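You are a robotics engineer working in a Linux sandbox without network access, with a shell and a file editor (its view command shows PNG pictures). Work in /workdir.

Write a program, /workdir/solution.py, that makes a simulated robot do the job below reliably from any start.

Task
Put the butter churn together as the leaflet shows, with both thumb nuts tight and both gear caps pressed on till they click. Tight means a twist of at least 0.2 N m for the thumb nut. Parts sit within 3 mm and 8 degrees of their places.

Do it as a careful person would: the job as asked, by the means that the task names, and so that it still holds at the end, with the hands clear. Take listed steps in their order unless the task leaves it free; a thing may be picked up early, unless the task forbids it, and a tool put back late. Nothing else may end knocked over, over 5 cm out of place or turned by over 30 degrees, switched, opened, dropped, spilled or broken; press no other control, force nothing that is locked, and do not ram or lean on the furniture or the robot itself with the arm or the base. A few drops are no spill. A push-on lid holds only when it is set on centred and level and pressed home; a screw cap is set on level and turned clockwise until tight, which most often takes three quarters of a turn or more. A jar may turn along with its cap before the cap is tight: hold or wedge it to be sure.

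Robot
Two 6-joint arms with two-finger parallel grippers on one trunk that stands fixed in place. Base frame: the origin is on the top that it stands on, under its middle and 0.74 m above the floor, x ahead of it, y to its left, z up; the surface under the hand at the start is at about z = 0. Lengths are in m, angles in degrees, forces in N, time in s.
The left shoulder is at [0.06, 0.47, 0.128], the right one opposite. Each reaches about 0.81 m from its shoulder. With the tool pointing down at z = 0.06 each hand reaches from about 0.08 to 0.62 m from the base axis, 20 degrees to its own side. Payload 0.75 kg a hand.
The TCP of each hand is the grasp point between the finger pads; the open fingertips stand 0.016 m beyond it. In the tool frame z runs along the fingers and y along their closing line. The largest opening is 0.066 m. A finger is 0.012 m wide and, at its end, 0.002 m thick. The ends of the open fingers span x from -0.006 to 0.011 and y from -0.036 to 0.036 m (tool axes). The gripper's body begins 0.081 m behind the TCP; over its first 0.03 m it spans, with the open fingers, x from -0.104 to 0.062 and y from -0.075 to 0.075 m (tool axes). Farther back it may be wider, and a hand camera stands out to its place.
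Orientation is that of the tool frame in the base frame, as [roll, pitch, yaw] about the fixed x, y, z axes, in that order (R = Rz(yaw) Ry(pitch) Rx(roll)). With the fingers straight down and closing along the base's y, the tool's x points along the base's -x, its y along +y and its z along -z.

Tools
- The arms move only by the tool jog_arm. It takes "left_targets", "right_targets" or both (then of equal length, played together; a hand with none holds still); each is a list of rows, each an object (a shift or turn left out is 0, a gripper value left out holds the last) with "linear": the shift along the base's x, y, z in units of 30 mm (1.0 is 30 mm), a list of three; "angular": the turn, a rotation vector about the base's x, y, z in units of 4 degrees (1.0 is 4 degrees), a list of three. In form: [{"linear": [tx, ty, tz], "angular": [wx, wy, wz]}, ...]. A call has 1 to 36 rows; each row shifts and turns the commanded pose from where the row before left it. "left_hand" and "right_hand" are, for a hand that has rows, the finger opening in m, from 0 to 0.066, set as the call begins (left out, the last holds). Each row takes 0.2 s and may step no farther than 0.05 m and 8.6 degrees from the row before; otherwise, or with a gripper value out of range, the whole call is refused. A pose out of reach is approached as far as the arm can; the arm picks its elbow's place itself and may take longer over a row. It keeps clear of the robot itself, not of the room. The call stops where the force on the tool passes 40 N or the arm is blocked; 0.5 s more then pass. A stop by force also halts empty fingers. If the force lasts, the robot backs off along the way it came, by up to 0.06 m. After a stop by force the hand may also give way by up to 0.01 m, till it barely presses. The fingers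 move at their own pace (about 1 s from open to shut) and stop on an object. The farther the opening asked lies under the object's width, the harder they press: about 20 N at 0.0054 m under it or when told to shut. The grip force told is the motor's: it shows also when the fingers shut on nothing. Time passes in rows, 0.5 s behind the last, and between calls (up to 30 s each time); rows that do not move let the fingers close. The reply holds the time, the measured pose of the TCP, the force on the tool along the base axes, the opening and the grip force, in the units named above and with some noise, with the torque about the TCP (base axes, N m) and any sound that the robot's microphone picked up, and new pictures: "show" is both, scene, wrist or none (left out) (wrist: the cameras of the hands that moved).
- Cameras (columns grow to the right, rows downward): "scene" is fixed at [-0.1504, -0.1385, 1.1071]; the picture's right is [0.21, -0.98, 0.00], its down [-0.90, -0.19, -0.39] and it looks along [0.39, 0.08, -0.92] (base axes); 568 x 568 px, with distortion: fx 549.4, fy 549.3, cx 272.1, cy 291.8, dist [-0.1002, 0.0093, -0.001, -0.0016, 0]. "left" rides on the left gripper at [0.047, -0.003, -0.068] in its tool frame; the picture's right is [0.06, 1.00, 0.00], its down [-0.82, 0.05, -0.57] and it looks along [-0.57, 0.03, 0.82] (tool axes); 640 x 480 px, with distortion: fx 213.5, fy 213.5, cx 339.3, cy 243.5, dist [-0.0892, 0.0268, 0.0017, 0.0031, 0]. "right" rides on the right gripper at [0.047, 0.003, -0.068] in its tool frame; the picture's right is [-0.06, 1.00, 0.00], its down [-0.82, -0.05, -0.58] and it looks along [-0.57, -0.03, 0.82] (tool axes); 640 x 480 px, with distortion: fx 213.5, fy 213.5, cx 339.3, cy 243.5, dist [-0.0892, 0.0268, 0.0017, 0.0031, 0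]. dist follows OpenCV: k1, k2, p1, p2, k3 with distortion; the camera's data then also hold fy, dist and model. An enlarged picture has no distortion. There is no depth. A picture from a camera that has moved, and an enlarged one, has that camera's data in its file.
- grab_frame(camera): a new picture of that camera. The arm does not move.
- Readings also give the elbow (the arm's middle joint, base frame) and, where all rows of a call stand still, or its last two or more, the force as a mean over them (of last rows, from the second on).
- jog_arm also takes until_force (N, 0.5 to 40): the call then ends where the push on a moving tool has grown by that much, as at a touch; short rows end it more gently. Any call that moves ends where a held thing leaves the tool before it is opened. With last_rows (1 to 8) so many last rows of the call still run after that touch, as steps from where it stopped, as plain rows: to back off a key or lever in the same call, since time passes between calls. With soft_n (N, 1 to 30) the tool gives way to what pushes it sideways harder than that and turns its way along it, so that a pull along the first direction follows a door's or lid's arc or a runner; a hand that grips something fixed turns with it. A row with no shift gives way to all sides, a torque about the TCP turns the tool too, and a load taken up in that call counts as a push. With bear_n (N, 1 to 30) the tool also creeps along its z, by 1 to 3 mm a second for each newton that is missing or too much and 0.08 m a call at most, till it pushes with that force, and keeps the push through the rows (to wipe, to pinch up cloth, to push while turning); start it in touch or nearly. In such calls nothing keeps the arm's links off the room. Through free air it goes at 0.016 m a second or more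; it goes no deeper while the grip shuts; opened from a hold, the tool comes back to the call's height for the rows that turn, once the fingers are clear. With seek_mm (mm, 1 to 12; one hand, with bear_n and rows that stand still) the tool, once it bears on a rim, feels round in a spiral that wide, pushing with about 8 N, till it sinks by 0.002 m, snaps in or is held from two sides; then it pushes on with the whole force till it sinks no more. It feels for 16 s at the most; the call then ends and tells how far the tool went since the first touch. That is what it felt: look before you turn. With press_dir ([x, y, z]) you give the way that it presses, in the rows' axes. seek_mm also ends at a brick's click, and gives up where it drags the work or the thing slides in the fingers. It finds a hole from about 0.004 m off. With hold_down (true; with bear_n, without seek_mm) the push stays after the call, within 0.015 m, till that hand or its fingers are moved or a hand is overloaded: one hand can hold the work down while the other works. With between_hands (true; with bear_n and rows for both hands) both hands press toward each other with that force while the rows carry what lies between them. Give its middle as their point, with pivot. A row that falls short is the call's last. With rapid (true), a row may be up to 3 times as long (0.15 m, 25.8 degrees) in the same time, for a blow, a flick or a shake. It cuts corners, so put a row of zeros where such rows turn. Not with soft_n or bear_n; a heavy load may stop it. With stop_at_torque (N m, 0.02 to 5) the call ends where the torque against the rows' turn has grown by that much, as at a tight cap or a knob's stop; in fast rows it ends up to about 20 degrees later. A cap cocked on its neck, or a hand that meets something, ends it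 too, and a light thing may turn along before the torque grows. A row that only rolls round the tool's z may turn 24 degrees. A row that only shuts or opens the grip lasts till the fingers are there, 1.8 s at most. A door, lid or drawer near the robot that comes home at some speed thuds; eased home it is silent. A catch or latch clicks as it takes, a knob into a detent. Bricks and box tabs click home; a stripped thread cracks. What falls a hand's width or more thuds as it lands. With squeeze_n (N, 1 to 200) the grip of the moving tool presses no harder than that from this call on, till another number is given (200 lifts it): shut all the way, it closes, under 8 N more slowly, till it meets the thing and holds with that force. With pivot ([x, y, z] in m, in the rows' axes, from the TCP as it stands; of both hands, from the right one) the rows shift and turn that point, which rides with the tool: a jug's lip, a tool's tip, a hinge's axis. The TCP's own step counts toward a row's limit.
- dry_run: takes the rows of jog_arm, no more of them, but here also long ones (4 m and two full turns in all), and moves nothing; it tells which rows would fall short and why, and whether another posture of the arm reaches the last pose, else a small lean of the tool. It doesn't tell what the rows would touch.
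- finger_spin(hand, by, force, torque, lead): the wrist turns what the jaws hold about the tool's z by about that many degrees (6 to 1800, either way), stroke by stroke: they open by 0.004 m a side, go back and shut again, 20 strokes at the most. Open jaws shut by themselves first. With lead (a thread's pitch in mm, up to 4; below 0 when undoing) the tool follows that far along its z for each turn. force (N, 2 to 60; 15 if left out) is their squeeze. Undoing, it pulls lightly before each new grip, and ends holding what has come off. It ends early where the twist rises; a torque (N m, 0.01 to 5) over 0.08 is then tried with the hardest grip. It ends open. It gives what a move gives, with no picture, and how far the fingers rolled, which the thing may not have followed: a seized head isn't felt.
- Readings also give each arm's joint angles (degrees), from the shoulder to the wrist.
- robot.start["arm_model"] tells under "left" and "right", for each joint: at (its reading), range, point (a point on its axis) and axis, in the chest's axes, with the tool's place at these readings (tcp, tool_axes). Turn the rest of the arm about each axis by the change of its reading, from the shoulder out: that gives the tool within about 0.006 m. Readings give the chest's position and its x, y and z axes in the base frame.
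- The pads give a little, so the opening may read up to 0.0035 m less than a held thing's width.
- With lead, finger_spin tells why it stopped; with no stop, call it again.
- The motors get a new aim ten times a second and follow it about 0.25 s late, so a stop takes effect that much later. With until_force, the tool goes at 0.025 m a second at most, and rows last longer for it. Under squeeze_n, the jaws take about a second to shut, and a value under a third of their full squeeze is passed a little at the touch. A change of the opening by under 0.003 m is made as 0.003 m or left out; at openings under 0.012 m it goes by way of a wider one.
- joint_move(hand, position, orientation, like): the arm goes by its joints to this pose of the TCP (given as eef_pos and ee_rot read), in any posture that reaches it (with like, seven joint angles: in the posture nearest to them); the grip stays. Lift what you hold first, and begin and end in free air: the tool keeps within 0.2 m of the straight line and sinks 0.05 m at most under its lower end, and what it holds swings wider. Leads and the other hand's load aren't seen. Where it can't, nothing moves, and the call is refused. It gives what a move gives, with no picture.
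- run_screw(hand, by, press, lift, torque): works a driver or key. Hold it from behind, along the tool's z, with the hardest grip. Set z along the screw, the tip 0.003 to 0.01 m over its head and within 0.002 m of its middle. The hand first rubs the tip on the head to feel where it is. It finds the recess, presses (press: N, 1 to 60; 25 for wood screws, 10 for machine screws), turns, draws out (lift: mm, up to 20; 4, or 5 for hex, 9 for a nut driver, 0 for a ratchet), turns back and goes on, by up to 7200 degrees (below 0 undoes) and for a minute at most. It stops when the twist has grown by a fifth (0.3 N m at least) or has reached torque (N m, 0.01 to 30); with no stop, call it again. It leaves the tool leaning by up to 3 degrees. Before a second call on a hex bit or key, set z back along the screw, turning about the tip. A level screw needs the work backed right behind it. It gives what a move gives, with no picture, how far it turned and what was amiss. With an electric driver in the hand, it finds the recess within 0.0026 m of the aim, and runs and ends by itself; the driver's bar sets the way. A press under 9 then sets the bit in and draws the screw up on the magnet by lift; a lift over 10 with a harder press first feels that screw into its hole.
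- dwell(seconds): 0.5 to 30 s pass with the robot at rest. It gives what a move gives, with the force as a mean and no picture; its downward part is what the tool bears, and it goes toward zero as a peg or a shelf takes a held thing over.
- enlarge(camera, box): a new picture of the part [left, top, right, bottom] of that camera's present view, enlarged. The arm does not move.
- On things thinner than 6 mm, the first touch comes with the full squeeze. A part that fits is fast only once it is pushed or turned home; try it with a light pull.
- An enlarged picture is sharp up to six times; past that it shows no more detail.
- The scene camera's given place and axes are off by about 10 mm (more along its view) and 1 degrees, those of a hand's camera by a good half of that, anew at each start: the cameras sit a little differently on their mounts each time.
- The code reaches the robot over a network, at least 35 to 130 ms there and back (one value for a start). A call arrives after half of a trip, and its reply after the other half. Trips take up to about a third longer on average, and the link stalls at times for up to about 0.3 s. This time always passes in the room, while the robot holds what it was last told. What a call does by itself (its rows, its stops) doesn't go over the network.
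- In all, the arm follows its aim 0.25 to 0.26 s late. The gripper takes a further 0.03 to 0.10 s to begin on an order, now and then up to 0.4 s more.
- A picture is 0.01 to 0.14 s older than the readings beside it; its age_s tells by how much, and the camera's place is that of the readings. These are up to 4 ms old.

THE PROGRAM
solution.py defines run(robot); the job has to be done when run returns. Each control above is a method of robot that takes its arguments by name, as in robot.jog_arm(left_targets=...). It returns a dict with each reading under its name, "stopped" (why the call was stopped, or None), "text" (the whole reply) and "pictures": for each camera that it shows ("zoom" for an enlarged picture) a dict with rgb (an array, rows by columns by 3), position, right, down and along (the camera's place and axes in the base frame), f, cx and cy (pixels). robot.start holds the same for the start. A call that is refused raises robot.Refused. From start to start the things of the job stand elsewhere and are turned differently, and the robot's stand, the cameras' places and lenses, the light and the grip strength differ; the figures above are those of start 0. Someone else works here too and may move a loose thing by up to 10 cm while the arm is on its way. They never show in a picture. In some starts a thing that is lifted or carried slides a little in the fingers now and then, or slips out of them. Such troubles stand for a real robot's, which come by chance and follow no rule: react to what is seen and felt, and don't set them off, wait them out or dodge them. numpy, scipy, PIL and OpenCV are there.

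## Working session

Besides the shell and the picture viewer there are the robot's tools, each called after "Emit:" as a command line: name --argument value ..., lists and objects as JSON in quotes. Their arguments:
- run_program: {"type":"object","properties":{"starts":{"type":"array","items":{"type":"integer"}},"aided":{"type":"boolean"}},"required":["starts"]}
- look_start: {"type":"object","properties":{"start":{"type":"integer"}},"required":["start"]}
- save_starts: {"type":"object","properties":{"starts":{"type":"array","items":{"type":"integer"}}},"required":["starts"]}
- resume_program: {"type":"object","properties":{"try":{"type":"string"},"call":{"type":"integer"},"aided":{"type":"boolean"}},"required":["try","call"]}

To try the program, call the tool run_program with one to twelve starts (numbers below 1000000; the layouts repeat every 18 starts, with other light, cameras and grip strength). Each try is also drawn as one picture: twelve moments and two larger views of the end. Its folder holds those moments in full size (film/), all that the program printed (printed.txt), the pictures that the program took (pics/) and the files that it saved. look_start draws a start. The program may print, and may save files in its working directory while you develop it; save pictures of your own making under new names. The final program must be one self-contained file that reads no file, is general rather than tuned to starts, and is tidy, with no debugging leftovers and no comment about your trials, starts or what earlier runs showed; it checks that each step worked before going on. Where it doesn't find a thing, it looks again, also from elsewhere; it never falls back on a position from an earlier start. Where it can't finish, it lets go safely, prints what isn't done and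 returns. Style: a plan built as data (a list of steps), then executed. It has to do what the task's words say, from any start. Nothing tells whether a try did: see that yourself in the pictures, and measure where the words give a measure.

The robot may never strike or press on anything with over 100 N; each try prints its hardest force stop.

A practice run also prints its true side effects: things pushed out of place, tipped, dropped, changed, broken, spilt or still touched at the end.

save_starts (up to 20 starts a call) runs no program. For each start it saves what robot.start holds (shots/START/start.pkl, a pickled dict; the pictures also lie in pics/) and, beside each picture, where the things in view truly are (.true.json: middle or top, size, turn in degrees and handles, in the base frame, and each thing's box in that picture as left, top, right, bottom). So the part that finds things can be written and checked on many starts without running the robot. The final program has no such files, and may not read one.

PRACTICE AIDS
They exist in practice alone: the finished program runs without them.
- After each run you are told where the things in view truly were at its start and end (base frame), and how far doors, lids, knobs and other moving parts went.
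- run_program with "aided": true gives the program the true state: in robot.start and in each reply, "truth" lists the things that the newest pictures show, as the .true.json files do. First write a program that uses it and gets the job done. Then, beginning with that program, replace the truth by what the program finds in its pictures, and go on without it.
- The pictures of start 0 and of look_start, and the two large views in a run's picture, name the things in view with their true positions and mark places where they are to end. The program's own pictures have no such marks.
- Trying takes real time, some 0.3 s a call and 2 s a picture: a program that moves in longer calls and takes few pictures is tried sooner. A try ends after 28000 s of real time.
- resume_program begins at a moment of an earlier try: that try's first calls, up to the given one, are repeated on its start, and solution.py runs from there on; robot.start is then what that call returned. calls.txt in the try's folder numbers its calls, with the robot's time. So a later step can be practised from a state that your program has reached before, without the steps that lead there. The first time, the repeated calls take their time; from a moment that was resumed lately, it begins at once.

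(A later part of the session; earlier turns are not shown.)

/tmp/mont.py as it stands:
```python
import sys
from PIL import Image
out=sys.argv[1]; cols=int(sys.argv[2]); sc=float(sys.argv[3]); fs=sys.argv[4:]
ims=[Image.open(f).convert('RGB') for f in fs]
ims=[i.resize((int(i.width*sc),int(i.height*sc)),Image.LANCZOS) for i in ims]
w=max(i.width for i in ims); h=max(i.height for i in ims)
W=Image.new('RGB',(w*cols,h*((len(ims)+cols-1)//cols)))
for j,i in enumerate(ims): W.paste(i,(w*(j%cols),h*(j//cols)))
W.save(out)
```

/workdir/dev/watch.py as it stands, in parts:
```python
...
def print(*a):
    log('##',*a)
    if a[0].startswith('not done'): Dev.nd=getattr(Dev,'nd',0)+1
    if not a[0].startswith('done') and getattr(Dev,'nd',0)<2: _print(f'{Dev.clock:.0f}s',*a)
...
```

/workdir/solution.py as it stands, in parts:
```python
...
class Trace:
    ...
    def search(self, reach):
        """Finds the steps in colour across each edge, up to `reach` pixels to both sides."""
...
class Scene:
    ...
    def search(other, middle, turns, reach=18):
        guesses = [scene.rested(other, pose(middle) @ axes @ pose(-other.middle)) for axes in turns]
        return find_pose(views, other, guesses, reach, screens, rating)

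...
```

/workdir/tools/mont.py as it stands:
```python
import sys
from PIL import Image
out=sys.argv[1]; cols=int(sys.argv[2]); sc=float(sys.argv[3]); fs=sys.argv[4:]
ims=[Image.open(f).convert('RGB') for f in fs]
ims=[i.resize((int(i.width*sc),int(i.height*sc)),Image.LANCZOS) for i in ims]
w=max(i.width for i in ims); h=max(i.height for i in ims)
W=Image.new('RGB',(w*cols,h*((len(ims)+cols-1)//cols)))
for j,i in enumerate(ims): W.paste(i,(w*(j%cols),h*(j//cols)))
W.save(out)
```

Emit:
run_program --starts '[120,121,122,123,124,125,126,127,128,132]'

```text
start 120: the program ran to its end; ended at 1694 s after 1270 calls; force stops 0; side effects: none; picture: runs/044_start120/film.png
truly, at the start (base frame, m): churn stand middle [0.268, 0.01, 0.072], turned -90.0 degrees; dasher shaft middle [0.347, 0.373, 0.081], turned -84.0 degrees; churn paddle middle [0.215, 0.338, 0.023], turned -84.0 degrees; churn paddle middle [0.308, 0.204, 0.023], turned -148.0 degrees; paddle spacer middle [0.113, 0.211, 0.007], turned -170.0 degrees; churn lid middle [0.354, -0.211, 0.031], turned 92.0 degrees; shaft bushing middle [0.16, 0.095, 0.008], turned -111.0 degrees; small gear middle [0.327, -0.471, 0.006], turned 38.0 degrees; crank wheel middle [0.11, -0.162, 0.023], turned 125.0 degrees; gear cap middle [0.378, 0.303, 0.019], turned 143.0 degrees; thumb nut middle [0.228, -0.384, 0.019], turned 91.0 degrees; gear cap middle [0.376, 0.055, 0.007], turned -112.0 degrees; thumb nut middle [0.255, -0.314, 0.019], turned 109.0 degrees; dasher board middle [0.28, 0.281, 0.018], turned -84.0 degrees; churn leaflet middle [0.568, 0.002, 0.133], turned -91.0 degrees; lid board middle [0.299, -0.256, 0.006], turned -87.0 degrees
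truly, at the end (base frame, m): churn stand middle [0.266, 0.006, 0.072], turned -89.0 degrees; dasher shaft middle [0.266, 0.006, 0.091], turned -92.0 degrees; churn paddle middle [0.266, 0.006, 0.097], turned -1.0 degrees; churn paddle middle [0.266, 0.006, 0.061], turned 178.0 degrees; paddle spacer middle [0.266, 0.006, 0.079], turned -154.0 degrees; churn lid middle [0.266, 0.005, 0.137], turned -89.0 degrees; small gear middle [0.266, 0.006, 0.14], turned 91.0 degrees; crank wheel middle [0.321, 0.006, 0.158], turned -90.0 degrees; gear cap middle [0.321, 0.006, 0.155], turned 114.0 degrees; thumb nut middle [0.266, -0.072, 0.133], turned 107.0 degrees; gear cap middle [0.266, 0.006, 0.155], turned -54.0 degrees; thumb nut middle [0.265, 0.084, 0.133], turned 123.0 degrees; blue t-shirt middle [0.288, -0.616, 0.028], its own corners (two of the hem, then the upper outer ends) [[0.225, -0.598, 0.002], [0.254, -0.685, 0.002], [0.284, -0.712, 0.001], [0.244, -0.534, 0.001]], the middle of its top edge [0.388, -0.637, 0.002], 20% lying open; napkin middle [0.333, 0.66, 0.022], its own corners [[0.331, 0.554, 0.001], [0.273, 0.622, 0.001], [0.399, 0.739, 0.001], [0.357, 0.665, 0.043]], 23% lying open; sachet middle [0.088, -0.62, 0.011], turned -90.0 degrees; dasher board middle [0.28, 0.281, 0.018], turned -84.0 degrees
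done: stand the shaft in the jar's bearing
done: slide a paddle onto the shaft
done: slide the spacer onto the shaft
done: slide the other paddle onto the shaft
setback (set the lid onto the posts): the lid is not where it was seen
done: set the lid onto the posts
done: set a thumb nut onto the left post
done: tighten the left thumb nut
done: set the other thumb nut onto the right post
done: tighten the right thumb nut
done: slide the bushing into the lid
done: set the small gear onto the shaft
done: set the crank wheel onto the lid's axle
done: set a gear cap onto the shaft
done: press the shaft's cap home
done: set the other gear cap onto the axle
done: press the axle's cap home

start 121: the program ran to its end; ended at 1740 s after 1465 calls; force stops 0; side effects: none; picture: runs/044_start121/film.png
truly, at the start (base frame, m): churn stand middle [0.29, 0.003, 0.072], turned -90.0 degrees; dasher shaft middle [0.359, 0.379, 0.081], turned -84.0 degrees; churn paddle middle [0.226, 0.344, 0.023], turned -84.0 degrees; churn paddle middle [0.213, 0.218, 0.023], turned -166.0 degrees; paddle spacer middle [0.119, 0.241, 0.007], turned -20.0 degrees; churn lid middle [0.395, -0.354, 0.031], turned 35.0 degrees; shaft bushing middle [0.328, 0.146, 0.008], turned 20.0 degrees; small gear middle [0.065, -0.192, 0.006], turned -55.0 degrees; crank wheel middle [0.203, -0.267, 0.035], turned 143.0 degrees; gear cap middle [0.416, 0.017, 0.007], turned -35.0 degrees; thumb nut middle [0.13, -0.363, 0.007], turned 57.0 degrees; gear cap middle [0.415, 0.362, 0.007], turned -109.0 degrees; thumb nut middle [0.198, -0.441, 0.007], turned -90.0 degrees; lid board middle [0.308, -0.265, 0.006], turned -90.0 degrees; dasher board middle [0.292, 0.287, 0.018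], turned -84.0 degrees; churn leaflet middle [0.584, 0.037, 0.133], turned -90.0 degrees
truly, at the end (base frame, m): churn stand middle [0.29, 0.008, 0.072], turned -93.0 degrees; dasher shaft middle [0.29, 0.008, 0.091], turned 178.0 degrees; churn paddle middle [0.29, 0.008, 0.097], turned -5.0 degrees; churn paddle middle [0.29, 0.008, 0.061], turned 179.0 degrees; paddle spacer middle [0.29, 0.008, 0.079], turned -140.0 degrees; churn lid middle [0.29, 0.008, 0.137], turned -93.0 degrees; shaft bushing middle [0.29, 0.008, 0.126], turned 61.0 degrees; small gear middle [0.291, 0.008, 0.14], turned -92.0 degrees; crank wheel middle [0.345, 0.005, 0.158], turned -94.0 degrees; gear cap middle [0.29, 0.008, 0.155], turned 7.0 degrees; thumb nut middle [0.294, 0.086, 0.133], turned -135.0 degrees; gear cap middle [0.345, 0.005, 0.155], turned 7.0 degrees; thumb nut middle [0.287, -0.07, 0.133], turned 147.0 degrees; blue t-shirt middle [0.288, -0.616, 0.028], its own corners (two of the hem, then the upper outer ends) [[0.225, -0.598, 0.002], [0.254, -0.685, 0.002], [0.284, -0.712, 0.001], [0.244, -0.534, 0.001]], the middle of its top edge [0.388, -0.637, 0.002], 20% lying open; napkin middle [0.333, 0.66, 0.022], its own corners [[0.332, 0.554, 0.001], [0.273, 0.622, 0.001], [0.4, 0.739, 0.001], [0.357, 0.665, 0.043]], 23% lying open; sachet middle [0.088, -0.62, 0.011], turned -90.0 degrees
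done: stand the shaft in the jar's bearing
done: slide a paddle onto the shaft
done: slide the spacer onto the shaft
done: slide the other paddle onto the shaft
done: set the lid onto the posts
done: set a thumb nut onto the left post
done: tighten the left thumb nut
done: set the other thumb nut onto the right post
done: tighten the right thumb nut
done: slide the bushing into the lid
done: set the small gear onto the shaft
done: set the crank wheel onto the lid's axle
done: set a gear cap onto the shaft
done: press the shaft's cap home
done: set the other gear cap onto the axle
done: press the axle's cap home

start 122: the program ran to its end; ended at 1444 s after 1122 calls; force stops 0; side effects: none; picture: runs/044_start122/film.png
truly, at the start (base frame, m): churn stand middle [0.318, -0.24, 0.072], turned -90.0 degrees; dasher shaft middle [0.394, 0.112, 0.081], turned -88.0 degrees; churn paddle middle [0.26, 0.086, 0.023], turned -88.0 degrees; churn paddle middle [0.21, -0.048, 0.023], turned 97.0 degrees; paddle spacer middle [0.211, -0.183, 0.007], turned -24.0 degrees; churn lid middle [0.423, -0.515, 0.031], turned -90.0 degrees; shaft bushing middle [0.368, -0.021, 0.02], turned 169.0 degrees; small gear middle [0.426, -0.376, 0.014], turned -51.0 degrees; crank wheel middle [0.156, -0.624, 0.023], turned 61.0 degrees; gear cap middle [0.49, 0.038, 0.007], turned 97.0 degrees; thumb nut middle [0.257, -0.545, 0.019], turned 160.0 degrees; gear cap middle [0.43, -0.139, 0.007], turned 170.0 degrees; thumb nut middle [0.192, -0.349, 0.007], turned -104.0 degrees; napkin middle [0.383, 0.41, 0.022], its own corners [[0.382, 0.304, 0.001], [0.323, 0.372, 0.001], [0.45, 0.489, 0.001], [0.407, 0.415, 0.043]], 23% lying open; lid board middle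 [0.358, -0.515, 0.006], turned -90.0 degrees; churn leaflet middle [0.603, -0.24, 0.133], turned -90.0 degrees
truly, at the end (base frame, m): churn stand middle [0.313, -0.244, 0.072], turned -88.0 degrees; dasher shaft middle [0.313, -0.244, 0.091], turned -177.0 degrees; churn paddle middle [0.312, -0.244, 0.097], turned 93.0 degrees; churn paddle middle [0.313, -0.244, 0.061], turned 93.0 degrees; paddle spacer middle [0.312, -0.244, 0.079], turned 49.0 degrees; churn lid middle [0.313, -0.244, 0.137], turned -89.0 degrees; shaft bushing middle [0.313, -0.244, 0.126], turned 143.0 degrees; small gear middle [0.313, -0.244, 0.14], turned 3.0 degrees; crank wheel middle [0.369, -0.243, 0.158], turned -89.0 degrees; gear cap middle [0.369, -0.243, 0.156], turned 24.0 degrees; thumb nut middle [0.315, -0.322, 0.133], turned -133.0 degrees; gear cap middle [0.313, -0.244, 0.155], turned 143.0 degrees; thumb nut middle [0.31, -0.166, 0.133], turned 160.0 degrees; lid board middle [0.358, -0.515, 0.006], turned -90.0 degrees; napkin middle [0.383, 0.41, 0.022], its own corners [[0.382, 0.304, 0.001], [0.323, 0.372, 0.001], [0.45, 0.489, 0.001], [0.407, 0.415, 0.043]], 23% lying open; blue t-shirt middle [0.338, -0.866, 0.028], its own corners (two of the hem, then the upper outer ends) [[0.275, -0.848, 0.002], [0.304, -0.935, 0.002], [0.334, -0.962, 0.001], [0.294, -0.784, 0.001]], the middle of its top edge [0.438, -0.887, 0.002], 20% lying open
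done: stand the shaft in the jar's bearing
done: slide a paddle onto the shaft
done: slide the spacer onto the shaft
done: slide the other paddle onto the shaft
done: set the lid onto the posts
done: set a thumb nut onto the left post
done: tighten the left thumb nut
done: set the other thumb nut onto the right post
done: tighten the right thumb nut
done: slide the bushing into the lid
done: set the small gear onto the shaft
done: set the crank wheel onto the lid's axle
done: set a gear cap onto the shaft
done: press the shaft's cap home
done: set the other gear cap onto the axle
done: press the axle's cap home

start 123: the program ran to its end; ended at 2610 s after 1906 calls; force stops 0; side effects: none; picture: runs/044_start123/film.png
truly, at the start (base frame, m): churn stand middle [0.274, -0.056, 0.072], turned -85.0 degrees; dasher shaft middle [0.358, 0.305, 0.081], turned -91.0 degrees; churn paddle middle [0.222, 0.285, 0.023], turned -91.0 degrees; churn paddle middle [0.097, 0.145, 0.011], turned 40.0 degrees; paddle spacer middle [0.312, 0.184, 0.019], turned 34.0 degrees; churn lid middle [0.404, -0.379, 0.031], turned -10.0 degrees; shaft bushing middle [0.262, 0.098, 0.02], turned -84.0 degrees; small gear middle [0.29, -0.239, 0.018], turned -5.0 degrees; crank wheel middle [0.209, -0.498, 0.023], turned -119.0 degrees; gear cap middle [0.389, 0.237, 0.019], turned 62.0 degrees; thumb nut middle [0.261, -0.329, 0.019], turned 75.0 degrees; gear cap middle [0.381, 0.078, 0.008], turned 178.0 degrees; thumb nut middle [0.396, -0.207, 0.019], turned 107.0 degrees; dasher board middle [0.282, 0.221, 0.018], turned -91.0 degrees; churn leaflet middle [0.575, -0.052, 0.133], turned -91.0 degrees; lid board middle [0.308, -0.315, 0.006], turned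 -90.0 degrees
truly, at the end (base frame, m): churn stand middle [0.277, -0.06, 0.072], turned -88.0 degrees; dasher shaft middle [0.277, -0.06, 0.091], turned -177.0 degrees; churn paddle middle [0.277, -0.06, 0.097], turned -178.0 degrees; churn paddle middle [0.277, -0.06, 0.061], turned 3.0 degrees; churn lid middle [0.278, -0.061, 0.137], turned -88.0 degrees; shaft bushing middle [0.277, -0.06, 0.126], turned 120.0 degrees; small gear middle [0.277, -0.06, 0.14], turned -87.0 degrees; crank wheel middle [0.333, -0.059, 0.158], turned -90.0 degrees; gear cap middle [0.333, -0.059, 0.155], turned -22.0 degrees; thumb nut middle [0.279, -0.138, 0.133], turned -147.0 degrees; gear cap middle [0.277, -0.06, 0.155], turned -88.0 degrees; thumb nut middle [0.275, 0.018, 0.133], turned 120.0 degrees; napkin middle [0.333, 0.61, 0.022], its own corners [[0.331, 0.504, 0.001], [0.273, 0.572, 0.001], [0.399, 0.689, 0.001], [0.357, 0.615, 0.043]], 23% lying open; blue t-shirt middle [0.288, -0.666, 0.028], its own corners (two of the hem, then the upper outer ends) [[0.225, -0.648, 0.002], [0.254, -0.735, 0.002], [0.284, -0.762, 0.001], [0.244, -0.584, 0.001]], the middle of its top edge [0.388, -0.687, 0.002], 20% lying open; sachet middle [0.088, -0.67, 0.011], turned -90.0 degrees; lid board middle [0.308, -0.315, 0.006], turned -90.0 degrees
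done: stand the shaft in the jar's bearing
done: slide a paddle onto the shaft
done: slide the spacer onto the shaft
done: slide the other paddle onto the shaft
done: set the lid onto the posts
done: set a thumb nut onto the left post
done: tighten the left thumb nut
setback (set the other thumb nut onto the right post): a part slipped out of the right hand
done: set the other thumb nut onto the right post
done: tighten the right thumb nut
setback (slide the bushing into the lid): a part slipped out of the left hand
setback (slide the bushing into the lid): the bushing is not where it was seen
done: slide the bushing into the lid
setback (set the small gear onto the shaft): the small gear is not where it was seen
setback (set the small gear onto the shaft): a part slipped out of the right hand
done: set the small gear onto the shaft
setback (set the crank wheel onto the lid's axle): the crank wheel has tipped in the fingers
done: set the crank wheel onto the lid's axle
done: set a gear cap onto the shaft
done: press the shaft's cap home
done: set the other gear cap onto the axle
done: press the axle's cap home

start 124: the program ran to its end; ended at 1822 s after 1576 calls; force stops 0; side effects: none; picture: runs/044_start124/film.png
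truly, at the start (base frame, m): churn stand middle [0.303, -0.047, 0.072], turned -77.0 degrees; dasher shaft middle [0.402, 0.326, 0.081], turned -91.0 degrees; churn paddle middle [0.267, 0.307, 0.023], turned -91.0 degrees; churn paddle middle [0.187, 0.162, 0.019], turned 38.0 degrees; paddle spacer middle [0.364, 0.347, 0.019], turned -151.0 degrees; churn lid middle [0.451, -0.417, 0.031], turned -156.0 degrees; shaft bushing middle [0.33, 0.196, 0.02], turned -91.0 degrees; small gear middle [0.126, -0.12, 0.006], turned -179.0 degrees; crank wheel middle [0.244, -0.369, 0.035], turned -123.0 degrees; gear cap middle [0.403, 0.283, 0.019], turned 60.0 degrees; thumb nut middle [0.203, -0.468, 0.007], turned -3.0 degrees; gear cap middle [0.484, 0.327, 0.007], turned 66.0 degrees; thumb nut middle [0.41, -0.203, 0.019], turned -107.0 degrees; dasher board middle [0.326, 0.243, 0.018], turned -91.0 degrees; churn leaflet middle [0.621, -0.031, 0.133], turned -90.0 degrees; lid board middle [0.358, -0.315, 0.006], turned -90.0 degrees
truly, at the end (base frame, m): churn stand middle [0.303, -0.048, 0.072], turned -75.0 degrees; dasher shaft middle [0.303, -0.048, 0.091], turned -165.0 degrees; churn paddle middle [0.303, -0.048, 0.097], turned -75.0 degrees; churn paddle middle [0.303, -0.048, 0.061], turned 105.0 degrees; paddle spacer middle [0.304, -0.048, 0.079], turned -137.0 degrees; churn lid middle [0.304, -0.048, 0.137], turned -75.0 degrees; shaft bushing middle [0.303, -0.048, 0.126], turned -119.0 degrees; small gear middle [0.303, -0.048, 0.14], turned -75.0 degrees; crank wheel middle [0.357, -0.034, 0.158], turned -77.0 degrees; gear cap middle [0.303, -0.048, 0.155], turned 76.0 degrees; thumb nut middle [0.322, -0.123, 0.133], turned 55.0 degrees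; gear cap middle [0.357, -0.034, 0.155], turned 21.0 degrees; thumb nut middle [0.283, 0.027, 0.133], turned -163.0 degrees; blue t-shirt middle [0.338, -0.666, 0.028], its own corners (two of the hem, then the upper outer ends) [[0.275, -0.648, 0.002], [0.304, -0.735, 0.002], [0.334, -0.762, 0.001], [0.294, -0.584, 0.001]], the middle of its top edge [0.438, -0.687, 0.002], 20% lying open; napkin middle [0.383, 0.61, 0.022], its own corners [[0.381, 0.504, 0.001], [0.323, 0.572, 0.001], [0.449, 0.689, 0.001], [0.407, 0.615, 0.043]], 23% lying open; sachet middle [0.138, -0.67, 0.011], turned -90.0 degrees
done: stand the shaft in the jar's bearing
done: slide a paddle onto the shaft
done: slide the spacer onto the shaft
done: slide the other paddle onto the shaft
done: set the lid onto the posts
done: set a thumb nut onto the left post
done: tighten the left thumb nut
done: set the other thumb nut onto the right post
done: tighten the right thumb nut
done: slide the bushing into the lid
done: set the small gear onto the shaft
done: set the crank wheel onto the lid's axle
done: set a gear cap onto the shaft
done: press the shaft's cap home
setback (set the other gear cap onto the axle): the gear cap is not where it was seen
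done: set the other gear cap onto the axle
done: press the axle's cap home

start 125: the program ran to its end; ended at 1614 s after 1274 calls; force stops 0; side effects: none; picture: runs/044_start125/film.png
truly, at the start (base frame, m): churn stand middle [0.278, 0.0, 0.072], turned -81.0 degrees; dasher shaft middle [0.363, 0.37, 0.081], turned -90.0 degrees; churn paddle middle [0.228, 0.348, 0.023], turned -90.0 degrees; churn paddle middle [0.113, 0.231, 0.011], turned 0.0 degrees; paddle spacer middle [0.258, 0.208, 0.019], turned 125.0 degrees; churn lid middle [0.352, -0.241, 0.031], turned 86.0 degrees; shaft bushing middle [0.322, 0.232, 0.02], turned -156.0 degrees; small gear middle [0.065, -0.307, 0.006], turned -121.0 degrees; crank wheel middle [0.271, -0.457, 0.023], turned -170.0 degrees; gear cap middle [0.432, 0.404, 0.007], turned 153.0 degrees; thumb nut middle [0.213, -0.218, 0.019], turned -4.0 degrees; gear cap middle [0.347, 0.173, 0.019], turned 20.0 degrees; thumb nut middle [0.201, -0.309, 0.019], turned 11.0 degrees; dasher board middle [0.288, 0.285, 0.018], turned -90.0 degrees; churn leaflet middle [0.562, -0.005, 0.133], turned -90.0 degrees; lid board middle [0.308, -0.265, 0.006], turned -90.0 degrees
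truly, at the end (base frame, m): churn stand middle [0.277, 0.0, 0.072], turned -82.0 degrees; dasher shaft middle [0.277, 0.0, 0.091], turned -173.0 degrees; churn paddle middle [0.277, 0.0, 0.097], turned 2.0 degrees; churn paddle middle [0.277, 0.0, 0.061], turned 97.0 degrees; paddle spacer middle [0.277, 0.001, 0.079], turned 120.0 degrees; churn lid middle [0.277, 0.0, 0.137], turned -82.0 degrees; shaft bushing middle [0.277, 0.0, 0.126], turned 159.0 degrees; small gear middle [0.277, 0.0, 0.14], turned 9.0 degrees; crank wheel middle [0.332, 0.007, 0.158], turned -83.0 degrees; gear cap middle [0.331, 0.008, 0.155], turned 105.0 degrees; thumb nut middle [0.265, 0.078, 0.133], turned -128.0 degrees; gear cap middle [0.277, 0.0, 0.155], turned -5.0 degrees; thumb nut middle [0.288, -0.077, 0.133], turned -156.0 degrees; blue t-shirt middle [0.288, -0.616, 0.028], its own corners (two of the hem, then the upper outer ends) [[0.225, -0.598, 0.002], [0.254, -0.685, 0.002], [0.284, -0.712, 0.001], [0.244, -0.534, 0.001]], the middle of its top edge [0.388, -0.637, 0.002], 20% lying open; napkin middle [0.333, 0.66, 0.022], its own corners [[0.331, 0.554, 0.001], [0.273, 0.622, 0.001], [0.399, 0.739, 0.001], [0.357, 0.665, 0.043]], 23% lying open; sachet middle [0.088, -0.62, 0.011], turned -90.0 degrees
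done: stand the shaft in the jar's bearing
done: slide a paddle onto the shaft
done: slide the spacer onto the shaft
done: slide the other paddle onto the shaft
done: set the lid onto the posts
done: set a thumb nut onto the left post
done: tighten the left thumb nut
done: set the other thumb nut onto the right post
done: tighten the right thumb nut
done: slide the bushing into the lid
done: set the small gear onto the shaft
done: set the crank wheel onto the lid's axle
done: set a gear cap onto the shaft
done: press the shaft's cap home
done: set the other gear cap onto the axle
done: press the axle's cap home

start 126: the program ran to its end; ended at 1569 s after 1209 calls; force stops 0; side effects: none; picture: runs/044_start126/film.png
truly, at the start (base frame, m): churn stand middle [0.27, 0.002, 0.072], turned -81.0 degrees; dasher shaft middle [0.363, 0.37, 0.081], turned -90.0 degrees; churn paddle middle [0.228, 0.348, 0.023], turned -90.0 degrees; churn paddle middle [0.243, 0.194, 0.023], turned -140.0 degrees; paddle spacer middle [0.148, 0.175, 0.007], turned 23.0 degrees; churn lid middle [0.373, -0.265, 0.031], turned -90.0 degrees; shaft bushing middle [0.149, 0.253, 0.008], turned -172.0 degrees; small gear middle [0.287, -0.478, 0.006], turned -156.0 degrees; crank wheel middle [0.126, -0.208, 0.029], turned 130.0 degrees; gear cap middle [0.405, 0.142, 0.007], turned -63.0 degrees; thumb nut middle [0.107, -0.344, 0.007], turned 23.0 degrees; gear cap middle [0.395, 0.432, 0.007], turned 152.0 degrees; thumb nut middle [0.232, -0.181, 0.019], turned -153.0 degrees; dasher board middle [0.288, 0.285, 0.018], turned -90.0 degrees; churn leaflet middle [0.558, 0.012, 0.133], turned -90.0 degrees; lid board middle [0.308, -0.265, 0.006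], turned -90.0 degrees
truly, at the end (base frame, m): churn stand middle [0.266, -0.002, 0.072], turned -81.0 degrees; dasher shaft middle [0.266, -0.002, 0.091], turned -171.0 degrees; churn paddle middle [0.266, -0.002, 0.097], turned -81.0 degrees; churn paddle middle [0.265, -0.003, 0.061], turned -170.0 degrees; paddle spacer middle [0.267, -0.002, 0.079], turned 132.0 degrees; churn lid middle [0.266, -0.003, 0.137], turned -81.0 degrees; shaft bushing middle [0.266, -0.003, 0.126], turned -81.0 degrees; small gear middle [0.266, -0.002, 0.14], turned 9.0 degrees; crank wheel middle [0.321, 0.006, 0.158], turned -81.0 degrees; gear cap middle [0.266, -0.002, 0.155], turned -70.0 degrees; thumb nut middle [0.279, -0.079, 0.133], turned -132.0 degrees; gear cap middle [0.321, 0.006, 0.155], turned 8.0 degrees; thumb nut middle [0.253, 0.075, 0.133], turned -109.0 degrees; blue t-shirt middle [0.288, -0.616, 0.028], its own corners (two of the hem, then the upper outer ends) [[0.225, -0.598, 0.002], [0.254, -0.685, 0.002], [0.284, -0.712, 0.001], [0.244, -0.534, 0.001]], the middle of its top edge [0.388, -0.637, 0.002], 20% lying open; napkin middle [0.333, 0.66, 0.022], its own corners [[0.331, 0.554, 0.001], [0.273, 0.622, 0.001], [0.399, 0.739, 0.001], [0.357, 0.665, 0.043]], 23% lying open; sachet middle [0.088, -0.62, 0.011], turned -90.0 degrees
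done: stand the shaft in the jar's bearing
done: slide a paddle onto the shaft
done: slide the spacer onto the shaft
done: slide the other paddle onto the shaft
done: set the lid onto the posts
done: set a thumb nut onto the left post
done: tighten the left thumb nut
done: set the other thumb nut onto the right post
done: tighten the right thumb nut
done: slide the bushing into the lid
done: set the small gear onto the shaft
done: set the crank wheel onto the lid's axle
done: set a gear cap onto the shaft
done: press the shaft's cap home
done: set the other gear cap onto the axle
done: press the axle's cap home

start 127: the program ran to its end; ended at 1901 s after 1630 calls; force stops 0; side effects: none; picture: runs/044_start127/film.png
truly, at the start (base frame, m): churn stand middle [0.325, -0.051, 0.072], turned -86.0 degrees; dasher shaft middle [0.413, 0.32, 0.081], turned -90.0 degrees; churn paddle middle [0.278, 0.298, 0.023], turned -90.0 degrees; churn paddle middle [0.205, 0.177, 0.02], turned 67.0 degrees; paddle spacer middle [0.328, 0.094, 0.012], turned 2.0 degrees; churn lid middle [0.419, -0.336, 0.031], turned -89.0 degrees; shaft bushing middle [0.387, 0.246, 0.02], turned 159.0 degrees; small gear middle [0.451, -0.054, 0.006], turned 40.0 degrees; crank wheel middle [0.219, -0.491, 0.031], turned -148.0 degrees; thumb nut middle [0.34, -0.215, 0.019], turned 81.0 degrees; gear cap middle [0.452, 0.269, 0.019], turned 93.0 degrees; thumb nut middle [0.36, -0.484, 0.007], turned 39.0 degrees; dasher board middle [0.338, 0.235, 0.018], turned -90.0 degrees; lid board middle [0.355, -0.338, 0.006], turned -89.0 degrees; churn leaflet middle [0.621, -0.059, 0.133], turned -92.0 degrees
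truly, at the end (base frame, m): churn stand middle [0.323, -0.053, 0.072], turned -86.0 degrees; dasher shaft middle [0.323, -0.053, 0.091], turned -177.0 degrees; churn paddle middle [0.323, -0.052, 0.097], turned -86.0 degrees; churn paddle middle [0.323, -0.053, 0.061], turned 4.0 degrees; paddle spacer middle [0.323, -0.052, 0.079], turned 88.0 degrees; churn lid middle [0.323, -0.053, 0.137], turned -86.0 degrees; shaft bushing middle [0.323, -0.053, 0.126], turned 123.0 degrees; small gear middle [0.323, -0.052, 0.14], turned 93.0 degrees; crank wheel middle [0.378, -0.049, 0.158], turned -86.0 degrees; gear cap middle [0.378, -0.049, 0.155], turned -17.0 degrees; thumb nut middle [0.317, 0.025, 0.133], turned 22.0 degrees; gear cap middle [0.323, -0.053, 0.155], turned 49.0 degrees; thumb nut middle [0.329, -0.131, 0.133], turned 167.0 degrees; blue t-shirt middle [0.338, -0.666, 0.028], its own corners (two of the hem, then the upper outer ends) [[0.275, -0.648, 0.002], [0.304, -0.735, 0.002], [0.334, -0.762, 0.001], [0.294, -0.584, 0.001]], the middle of its top edge [0.438, -0.687, 0.002], 20% lying open; napkin middle [0.383, 0.61, 0.022], its own corners [[0.381, 0.504, 0.001], [0.323, 0.572, 0.001], [0.449, 0.689, 0.001], [0.407, 0.615, 0.043]], 23% lying open; sachet middle [0.138, -0.67, 0.011], turned -90.0 degrees
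done: stand the shaft in the jar's bearing
done: slide a paddle onto the shaft
done: slide the spacer onto the shaft
done: slide the other paddle onto the shaft
done: set the lid onto the posts
done: set a thumb nut onto the left post
done: tighten the left thumb nut
done: set the other thumb nut onto the right post
done: tighten the right thumb nut
done: slide the bushing into the lid
done: set the small gear onto the shaft
done: set the crank wheel onto the lid's axle
done: set a gear cap onto the shaft
done: press the shaft's cap home
done: set the other gear cap onto the axle
done: press the axle's cap home

start 128: the program ran to its end; ended at 1665 s after 1312 calls; force stops 0; side effects: none; picture: runs/044_start128/film.png
truly, at the start (base frame, m): churn stand middle [0.325, -0.052, 0.072], turned -80.0 degrees; dasher shaft middle [0.389, 0.329, 0.081], turned -86.0 degrees; churn paddle middle [0.255, 0.298, 0.023], turned -86.0 degrees; churn paddle middle [0.223, 0.167, 0.023], turned 169.0 degrees; paddle spacer middle [0.341, 0.283, 0.019], turned -43.0 degrees; churn lid middle [0.423, -0.315, 0.031], turned -90.0 degrees; shaft bushing middle [0.369, 0.193, 0.02], turned 130.0 degrees; small gear middle [0.234, -0.5, 0.006], turned -171.0 degrees; crank wheel middle [0.242, -0.251, 0.035], turned -112.0 degrees; gear cap middle [0.429, 0.148, 0.019], turned 97.0 degrees; thumb nut middle [0.166, -0.151, 0.007], turned 124.0 degrees; gear cap middle [0.472, 0.355, 0.008], turned -92.0 degrees; thumb nut middle [0.207, -0.435, 0.01], turned -135.0 degrees; dasher board middle [0.319, 0.239, 0.018], turned -86.0 degrees; lid board middle [0.358, -0.315, 0.006], turned -90.0 degrees; churn leaflet middle [0.626, -0.017, 0.133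], turned -91.0 degrees
truly, at the end (base frame, m): churn stand middle [0.323, -0.051, 0.072], turned -82.0 degrees; dasher shaft middle [0.323, -0.051, 0.091], turned -172.0 degrees; churn paddle middle [0.323, -0.052, 0.097], turned -172.0 degrees; churn paddle middle [0.323, -0.051, 0.061], turned -172.0 degrees; paddle spacer middle [0.323, -0.051, 0.079], turned -157.0 degrees; churn lid middle [0.323, -0.052, 0.137], turned -82.0 degrees; shaft bushing middle [0.323, -0.051, 0.126], turned 77.0 degrees; small gear middle [0.323, -0.052, 0.14], turned -83.0 degrees; crank wheel middle [0.378, -0.044, 0.158], turned -83.0 degrees; gear cap middle [0.323, -0.051, 0.155], turned 75.0 degrees; thumb nut middle [0.312, 0.026, 0.133], turned 86.0 degrees; gear cap middle [0.378, -0.044, 0.156], turned -29.0 degrees; thumb nut middle [0.334, -0.128, 0.133], turned 23.0 degrees; napkin middle [0.383, 0.61, 0.022], its own corners [[0.382, 0.504, 0.001], [0.323, 0.572, 0.001], [0.45, 0.689, 0.001], [0.407, 0.615, 0.043]], 23% lying open; blue t-shirt middle [0.338, -0.666, 0.028], its own corners (two of the hem, then the upper outer ends) [[0.275, -0.648, 0.002], [0.304, -0.735, 0.002], [0.334, -0.762, 0.001], [0.294, -0.584, 0.001]], the middle of its top edge [0.438, -0.687, 0.002], 20% lying open; sachet middle [0.138, -0.67, 0.011], turned -90.0 degrees
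done: stand the shaft in the jar's bearing
done: slide a paddle onto the shaft
done: slide the spacer onto the shaft
done: slide the other paddle onto the shaft
done: set the lid onto the posts
done: set a thumb nut onto the left post
done: tighten the left thumb nut
done: set the other thumb nut onto the right post
done: tighten the right thumb nut
done: slide the bushing into the lid
done: set the small gear onto the shaft
done: set the crank wheel onto the lid's axle
done: set a gear cap onto the shaft
done: press the shaft's cap home
done: set the other gear cap onto the axle
done: press the axle's cap home

start 132: the program ran to its end; ended at 2324 s after 1680 calls; force stops 0; side effects: none; picture: runs/044_start132/film.png
truly, at the start (base frame, m): churn stand middle [0.324, -0.006, 0.072], turned -94.0 degrees; dasher shaft middle [0.413, 0.37, 0.081], turned -90.0 degrees; churn paddle middle [0.278, 0.348, 0.023], turned -90.0 degrees; churn paddle middle [0.301, 0.188, 0.023], turned -140.0 degrees; paddle spacer middle [0.212, 0.076, 0.007], turned 109.0 degrees; churn lid middle [0.397, -0.27, 0.031], turned -92.0 degrees; shaft bushing middle [0.181, 0.255, 0.008], turned -138.0 degrees; small gear middle [0.298, -0.322, 0.018], turned -97.0 degrees; crank wheel middle [0.218, -0.203, 0.035], turned 121.0 degrees; gear cap middle [0.353, 0.437, 0.007], turned 58.0 degrees; thumb nut middle [0.195, -0.296, 0.019], turned -3.0 degrees; gear cap middle [0.484, 0.331, 0.007], turned -81.0 degrees; thumb nut middle [0.345, -0.443, 0.007], turned -79.0 degrees; dasher board middle [0.338, 0.285, 0.018], turned -90.0 degrees; lid board middle [0.333, -0.268, 0.006], turned -92.0 degrees; churn leaflet middle [0.597, 0.002, 0.133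], turned -90.0 degrees
truly, at the end (base frame, m): churn stand middle [0.32, -0.003, 0.072], turned -95.0 degrees; churn paddle middle [0.32, -0.002, 0.097], turned -100.0 degrees; churn paddle middle [0.32, -0.002, 0.061], turned 173.0 degrees; paddle spacer middle [0.32, -0.002, 0.079], turned 125.0 degrees; churn lid middle [0.321, -0.002, 0.137], turned -95.0 degrees; shaft bushing middle [0.321, -0.002, 0.126], turned -114.0 degrees; small gear middle [0.321, -0.002, 0.14], turned -96.0 degrees; crank wheel middle [0.375, -0.007, 0.158], turned -94.0 degrees; gear cap middle [0.376, -0.007, 0.155], turned -79.0 degrees; thumb nut middle [0.327, 0.075, 0.133], turned 69.0 degrees; gear cap middle [0.321, -0.002, 0.155], turned -60.0 degrees; thumb nut middle [0.314, -0.08, 0.133], turned -27.0 degrees; blue t-shirt middle [0.338, -0.616, 0.028], its own corners (two of the hem, then the upper outer ends) [[0.275, -0.598, 0.002], [0.304, -0.685, 0.002], [0.334, -0.712, 0.001], [0.294, -0.534, 0.001]], the middle of its top edge [0.438, -0.637, 0.002], 20% lying open; sachet middle [0.138, -0.62, 0.011], turned -90.0 degrees; napkin middle [0.383, 0.66, 0.022], its own corners [[0.382, 0.554, 0.001], [0.323, 0.622, 0.001], [0.45, 0.739, 0.001], [0.407, 0.665, 0.043]], 23% lying open; dasher board middle [0.337, 0.286, 0.018], turned -90.0 degrees
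done: stand the shaft in the jar's bearing
setback (slide a paddle onto the shaft): the paddle is not where it was seen
done: slide a paddle onto the shaft
done: slide the spacer onto the shaft
done: slide the other paddle onto the shaft
setback (set the lid onto the posts): the lid is not on its seat
done: set the lid onto the posts
done: set a thumb nut onto the left post
done: tighten the left thumb nut
done: set the other thumb nut onto the right post
done: tighten the right thumb nut
done: slide the bushing into the lid
done: set the small gear onto the shaft
setback (set the crank wheel onto the lid's axle): the crank wheel has caught and tipped in the fingers
done: set the crank wheel onto the lid's axle
setback (set a gear cap onto the shaft): the gear cap is not on its seat
setback (set a gear cap onto the shaft): the gear cap is not where it was seen
done: set a gear cap onto the shaft
done: press the shaft's cap home
done: set the other gear cap onto the axle
done: press the axle's cap home
```

```bash
cd /workdir; md5sum solution.py keep/v3.py runs/044_start120/solution.py; python3 - <<'E'
import glob,re,collections
C=collections.Counter()
for f in sorted(glob.glob('runs/0[23]*/log.txt')):
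    if int(f[5:8])<29: continue
    step=None; clicked=False
    for l in open(f):
        m=re.search(r'STEP (\d+)',l)
        if m:
            if int(m[1]) in (12,14): clicked=False
            step=int(m[1])
        if 'heard' in l and ('click' in l or 'snap' in l): clicked=True
        m=re.search(r'INSPECT gear cap .*?TRUE \[\s*(\S+)\s+(\S+)\s+(\S+?)\s*\] foot (\S+)',l)
        if m: C[('axle' if step>=14 else 'shaft','clicked' if clicked else 'not yet',m[3],m[4])]+=1
for k in sorted(C): print(k,C[k])
E
grep -h 'heard' runs/03*/log.txt | sed 's/^\[[^]]*\]//' | sed 's/[0-9.]\+/N/g' | sort | uniq -c | sort -rn | head; grep -c 'not proven\|not done' runs/044_*/printed.txt
```

```text
b2908ea8eb85bb51a49ad276ce8a0569  solution.py
b2908ea8eb85bb51a49ad276ce8a0569  keep/v3.py
b2908ea8eb85bb51a49ad276ce8a0569  runs/044_start120/solution.py
('axle', 'clicked', '155.', '148') 50
('axle', 'clicked', '156.', '149') 9
('axle', 'not yet', '155.', '145') 1
('axle', 'not yet', '156.', '149') 47
('shaft', 'clicked', '155.', '148') 64
('shaft', 'clicked', '156.', '149') 2
('shaft', 'not yet', '156.', '149') 27
     70    >> jog_arm None heard: snap
      8    >> jog_arm stopped in row N (right hand): the held thing left the tool; the commanded pose is now the measured one heard: thud | stopped in row N (right hand): the held thing left the tool; the commanded pose is now the measured one
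      3    >> jog_arm stopped in row N (left hand): the held thing left the tool; the commanded pose is now the measured one heard: thud | stopped in row N (left hand): the held thing left the tool; the commanded pose is now the measured one
runs/044_start120/printed.txt:0
runs/044_start121/printed.txt:0
runs/044_start122/printed.txt:0
runs/044_start123/printed.txt:0
runs/044_start124/printed.txt:0
runs/044_start125/printed.txt:0
runs/044_start126/printed.txt:0
runs/044_start127/printed.txt:0
runs/044_start128/printed.txt:0
runs/044_start132/printed.txt:0
```

View /workdir/runs/044_start132/film.png

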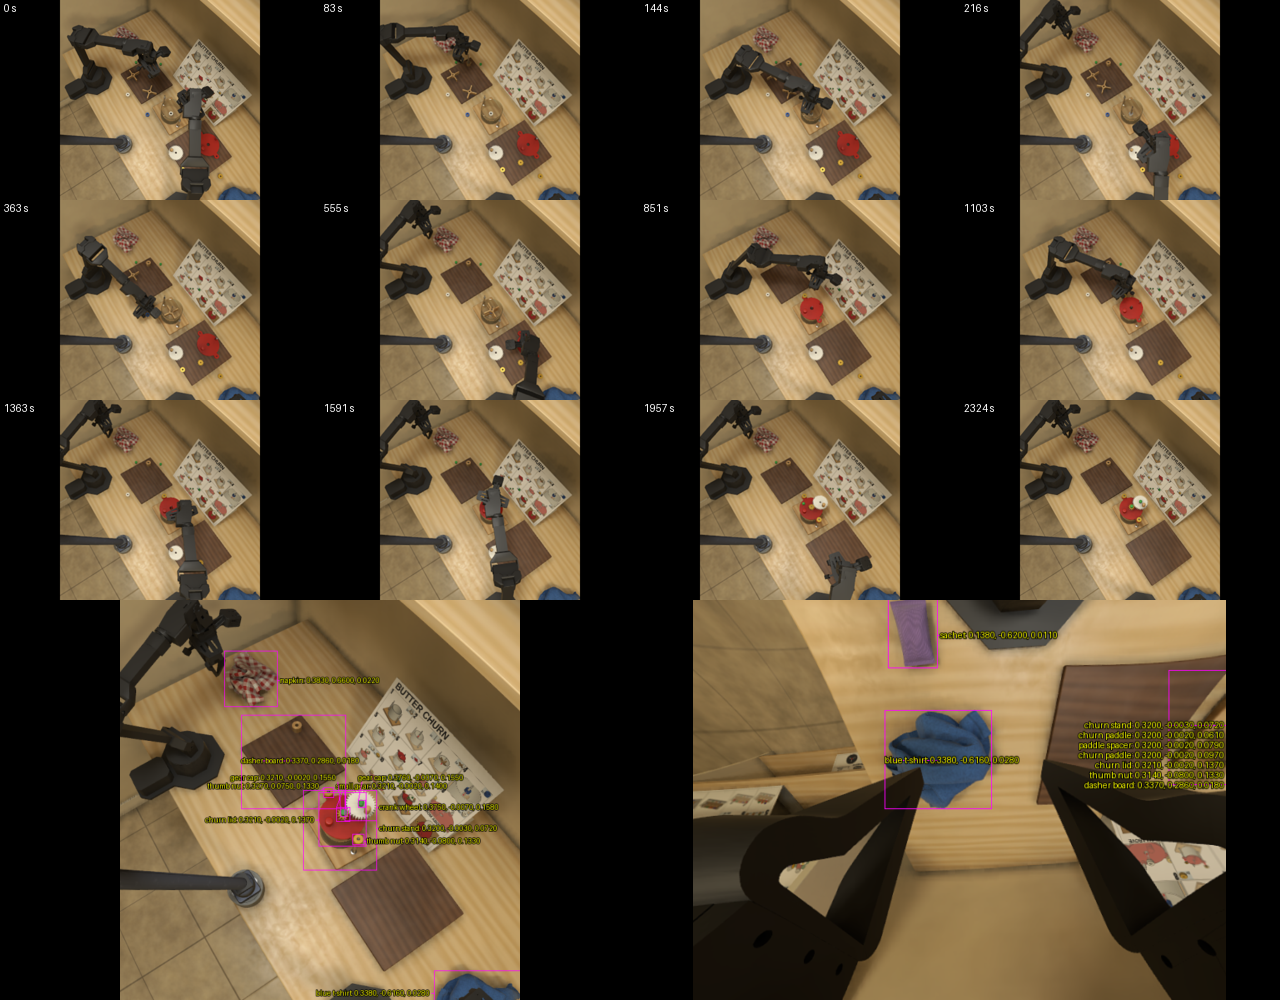

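```bash
cd /workdir && python3 - <<'E'
import glob,os
fs=sorted((f for f in glob.glob('runs/044_start120/pics/*_zoom.png')),key=lambda f:int(os.path.basename(f).split('_')[0]))
print(len(fs))
os.system('python3 tools/mont.py /tmp/m.png 8 0.33 '+' '.join(fs[-64:]))
E
grep -n 'open(\|pickle\|truth\|import os\|start [0-9]\|TODO' solution.py; grep -c '.\{121,\}' solution.py
```

```text
173
0
```

View /tmp/m.png

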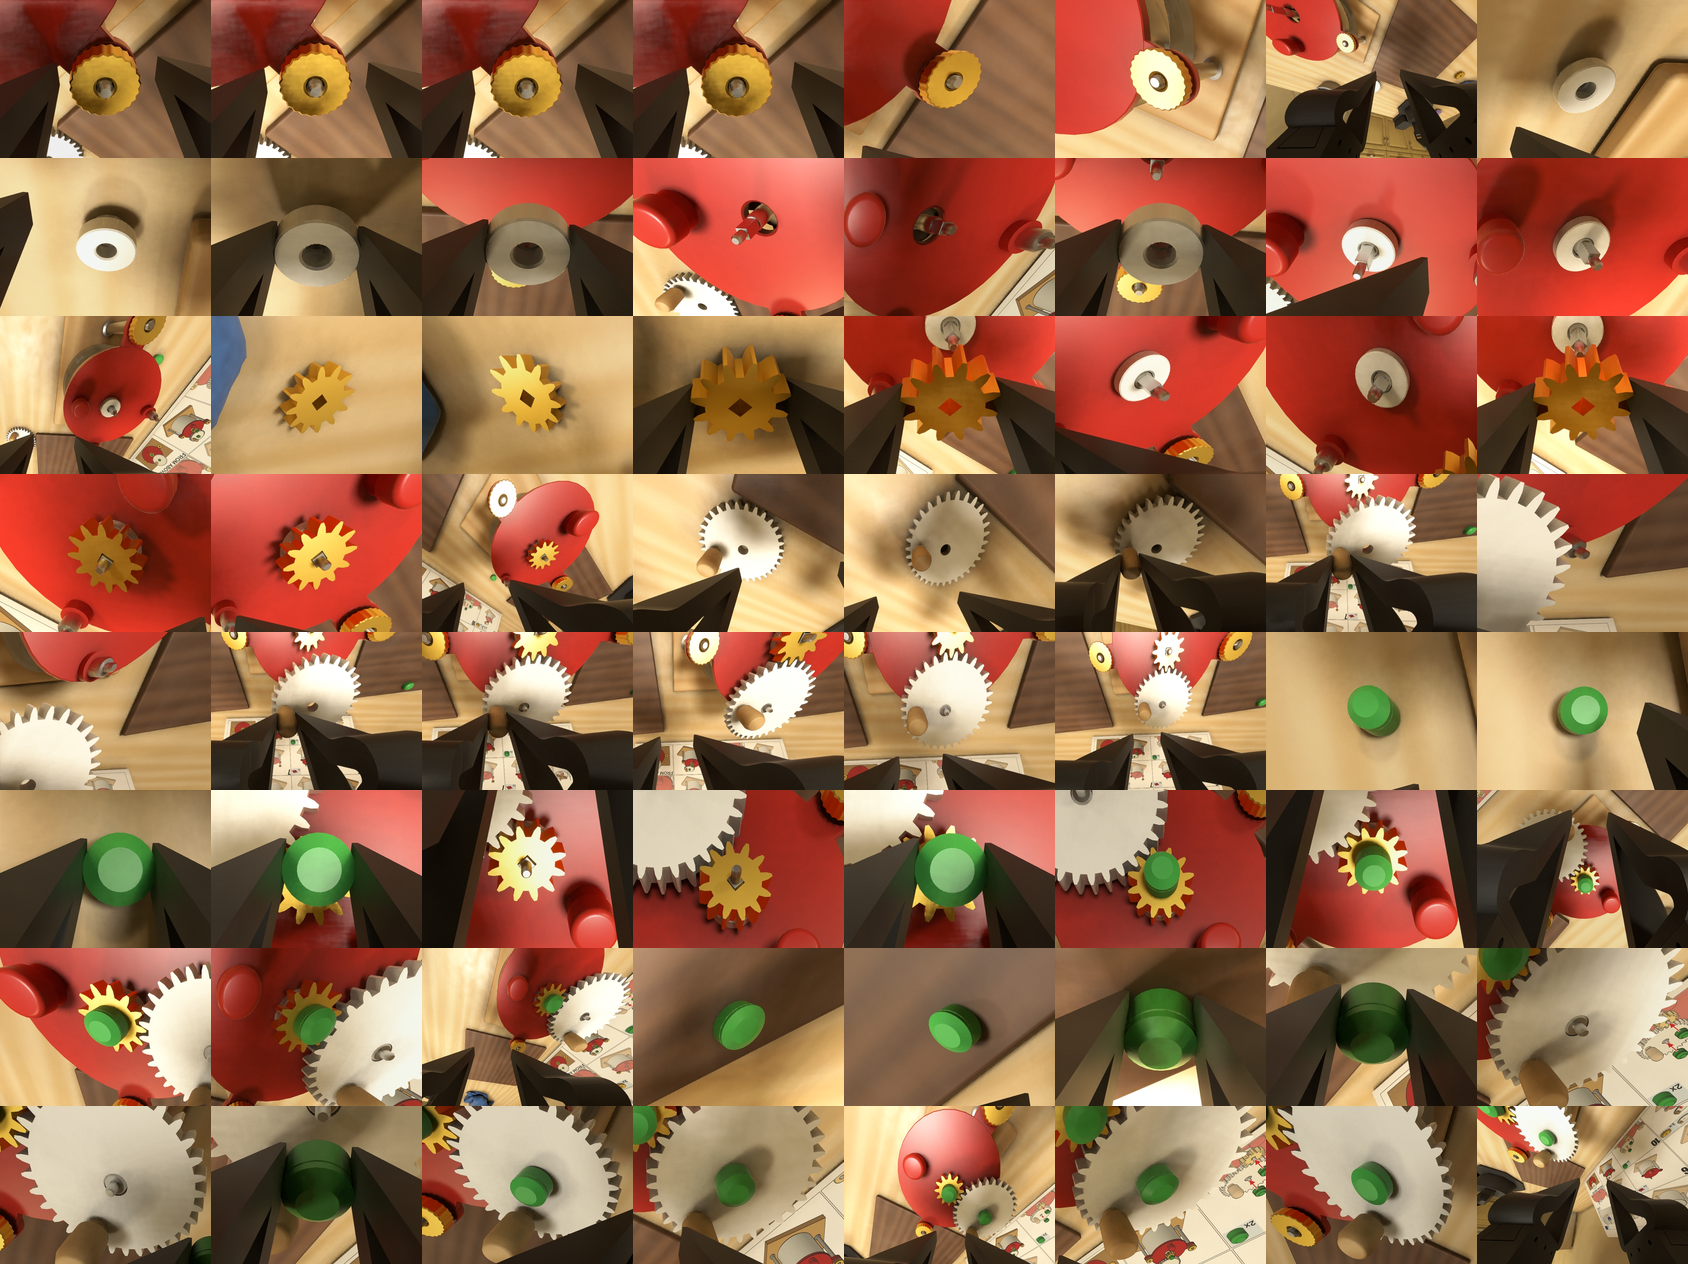

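```bash
cd /workdir && md5sum solution.py keep/v3.py && python3 -c "import ast;ast.parse(open('solution.py').read());print('parses')" && wc -l solution.py && grep -nE "open\(|pickle|imread|np\.load|imwrite|\.save\(|truth" solution.py || echo "no file access or truth use"
```

```text
b2908ea8eb85bb51a49ad276ce8a0569  solution.py
b2908ea8eb85bb51a49ad276ce8a0569  keep/v3.py
parses
2515 solution.py
no file access or truth use
```

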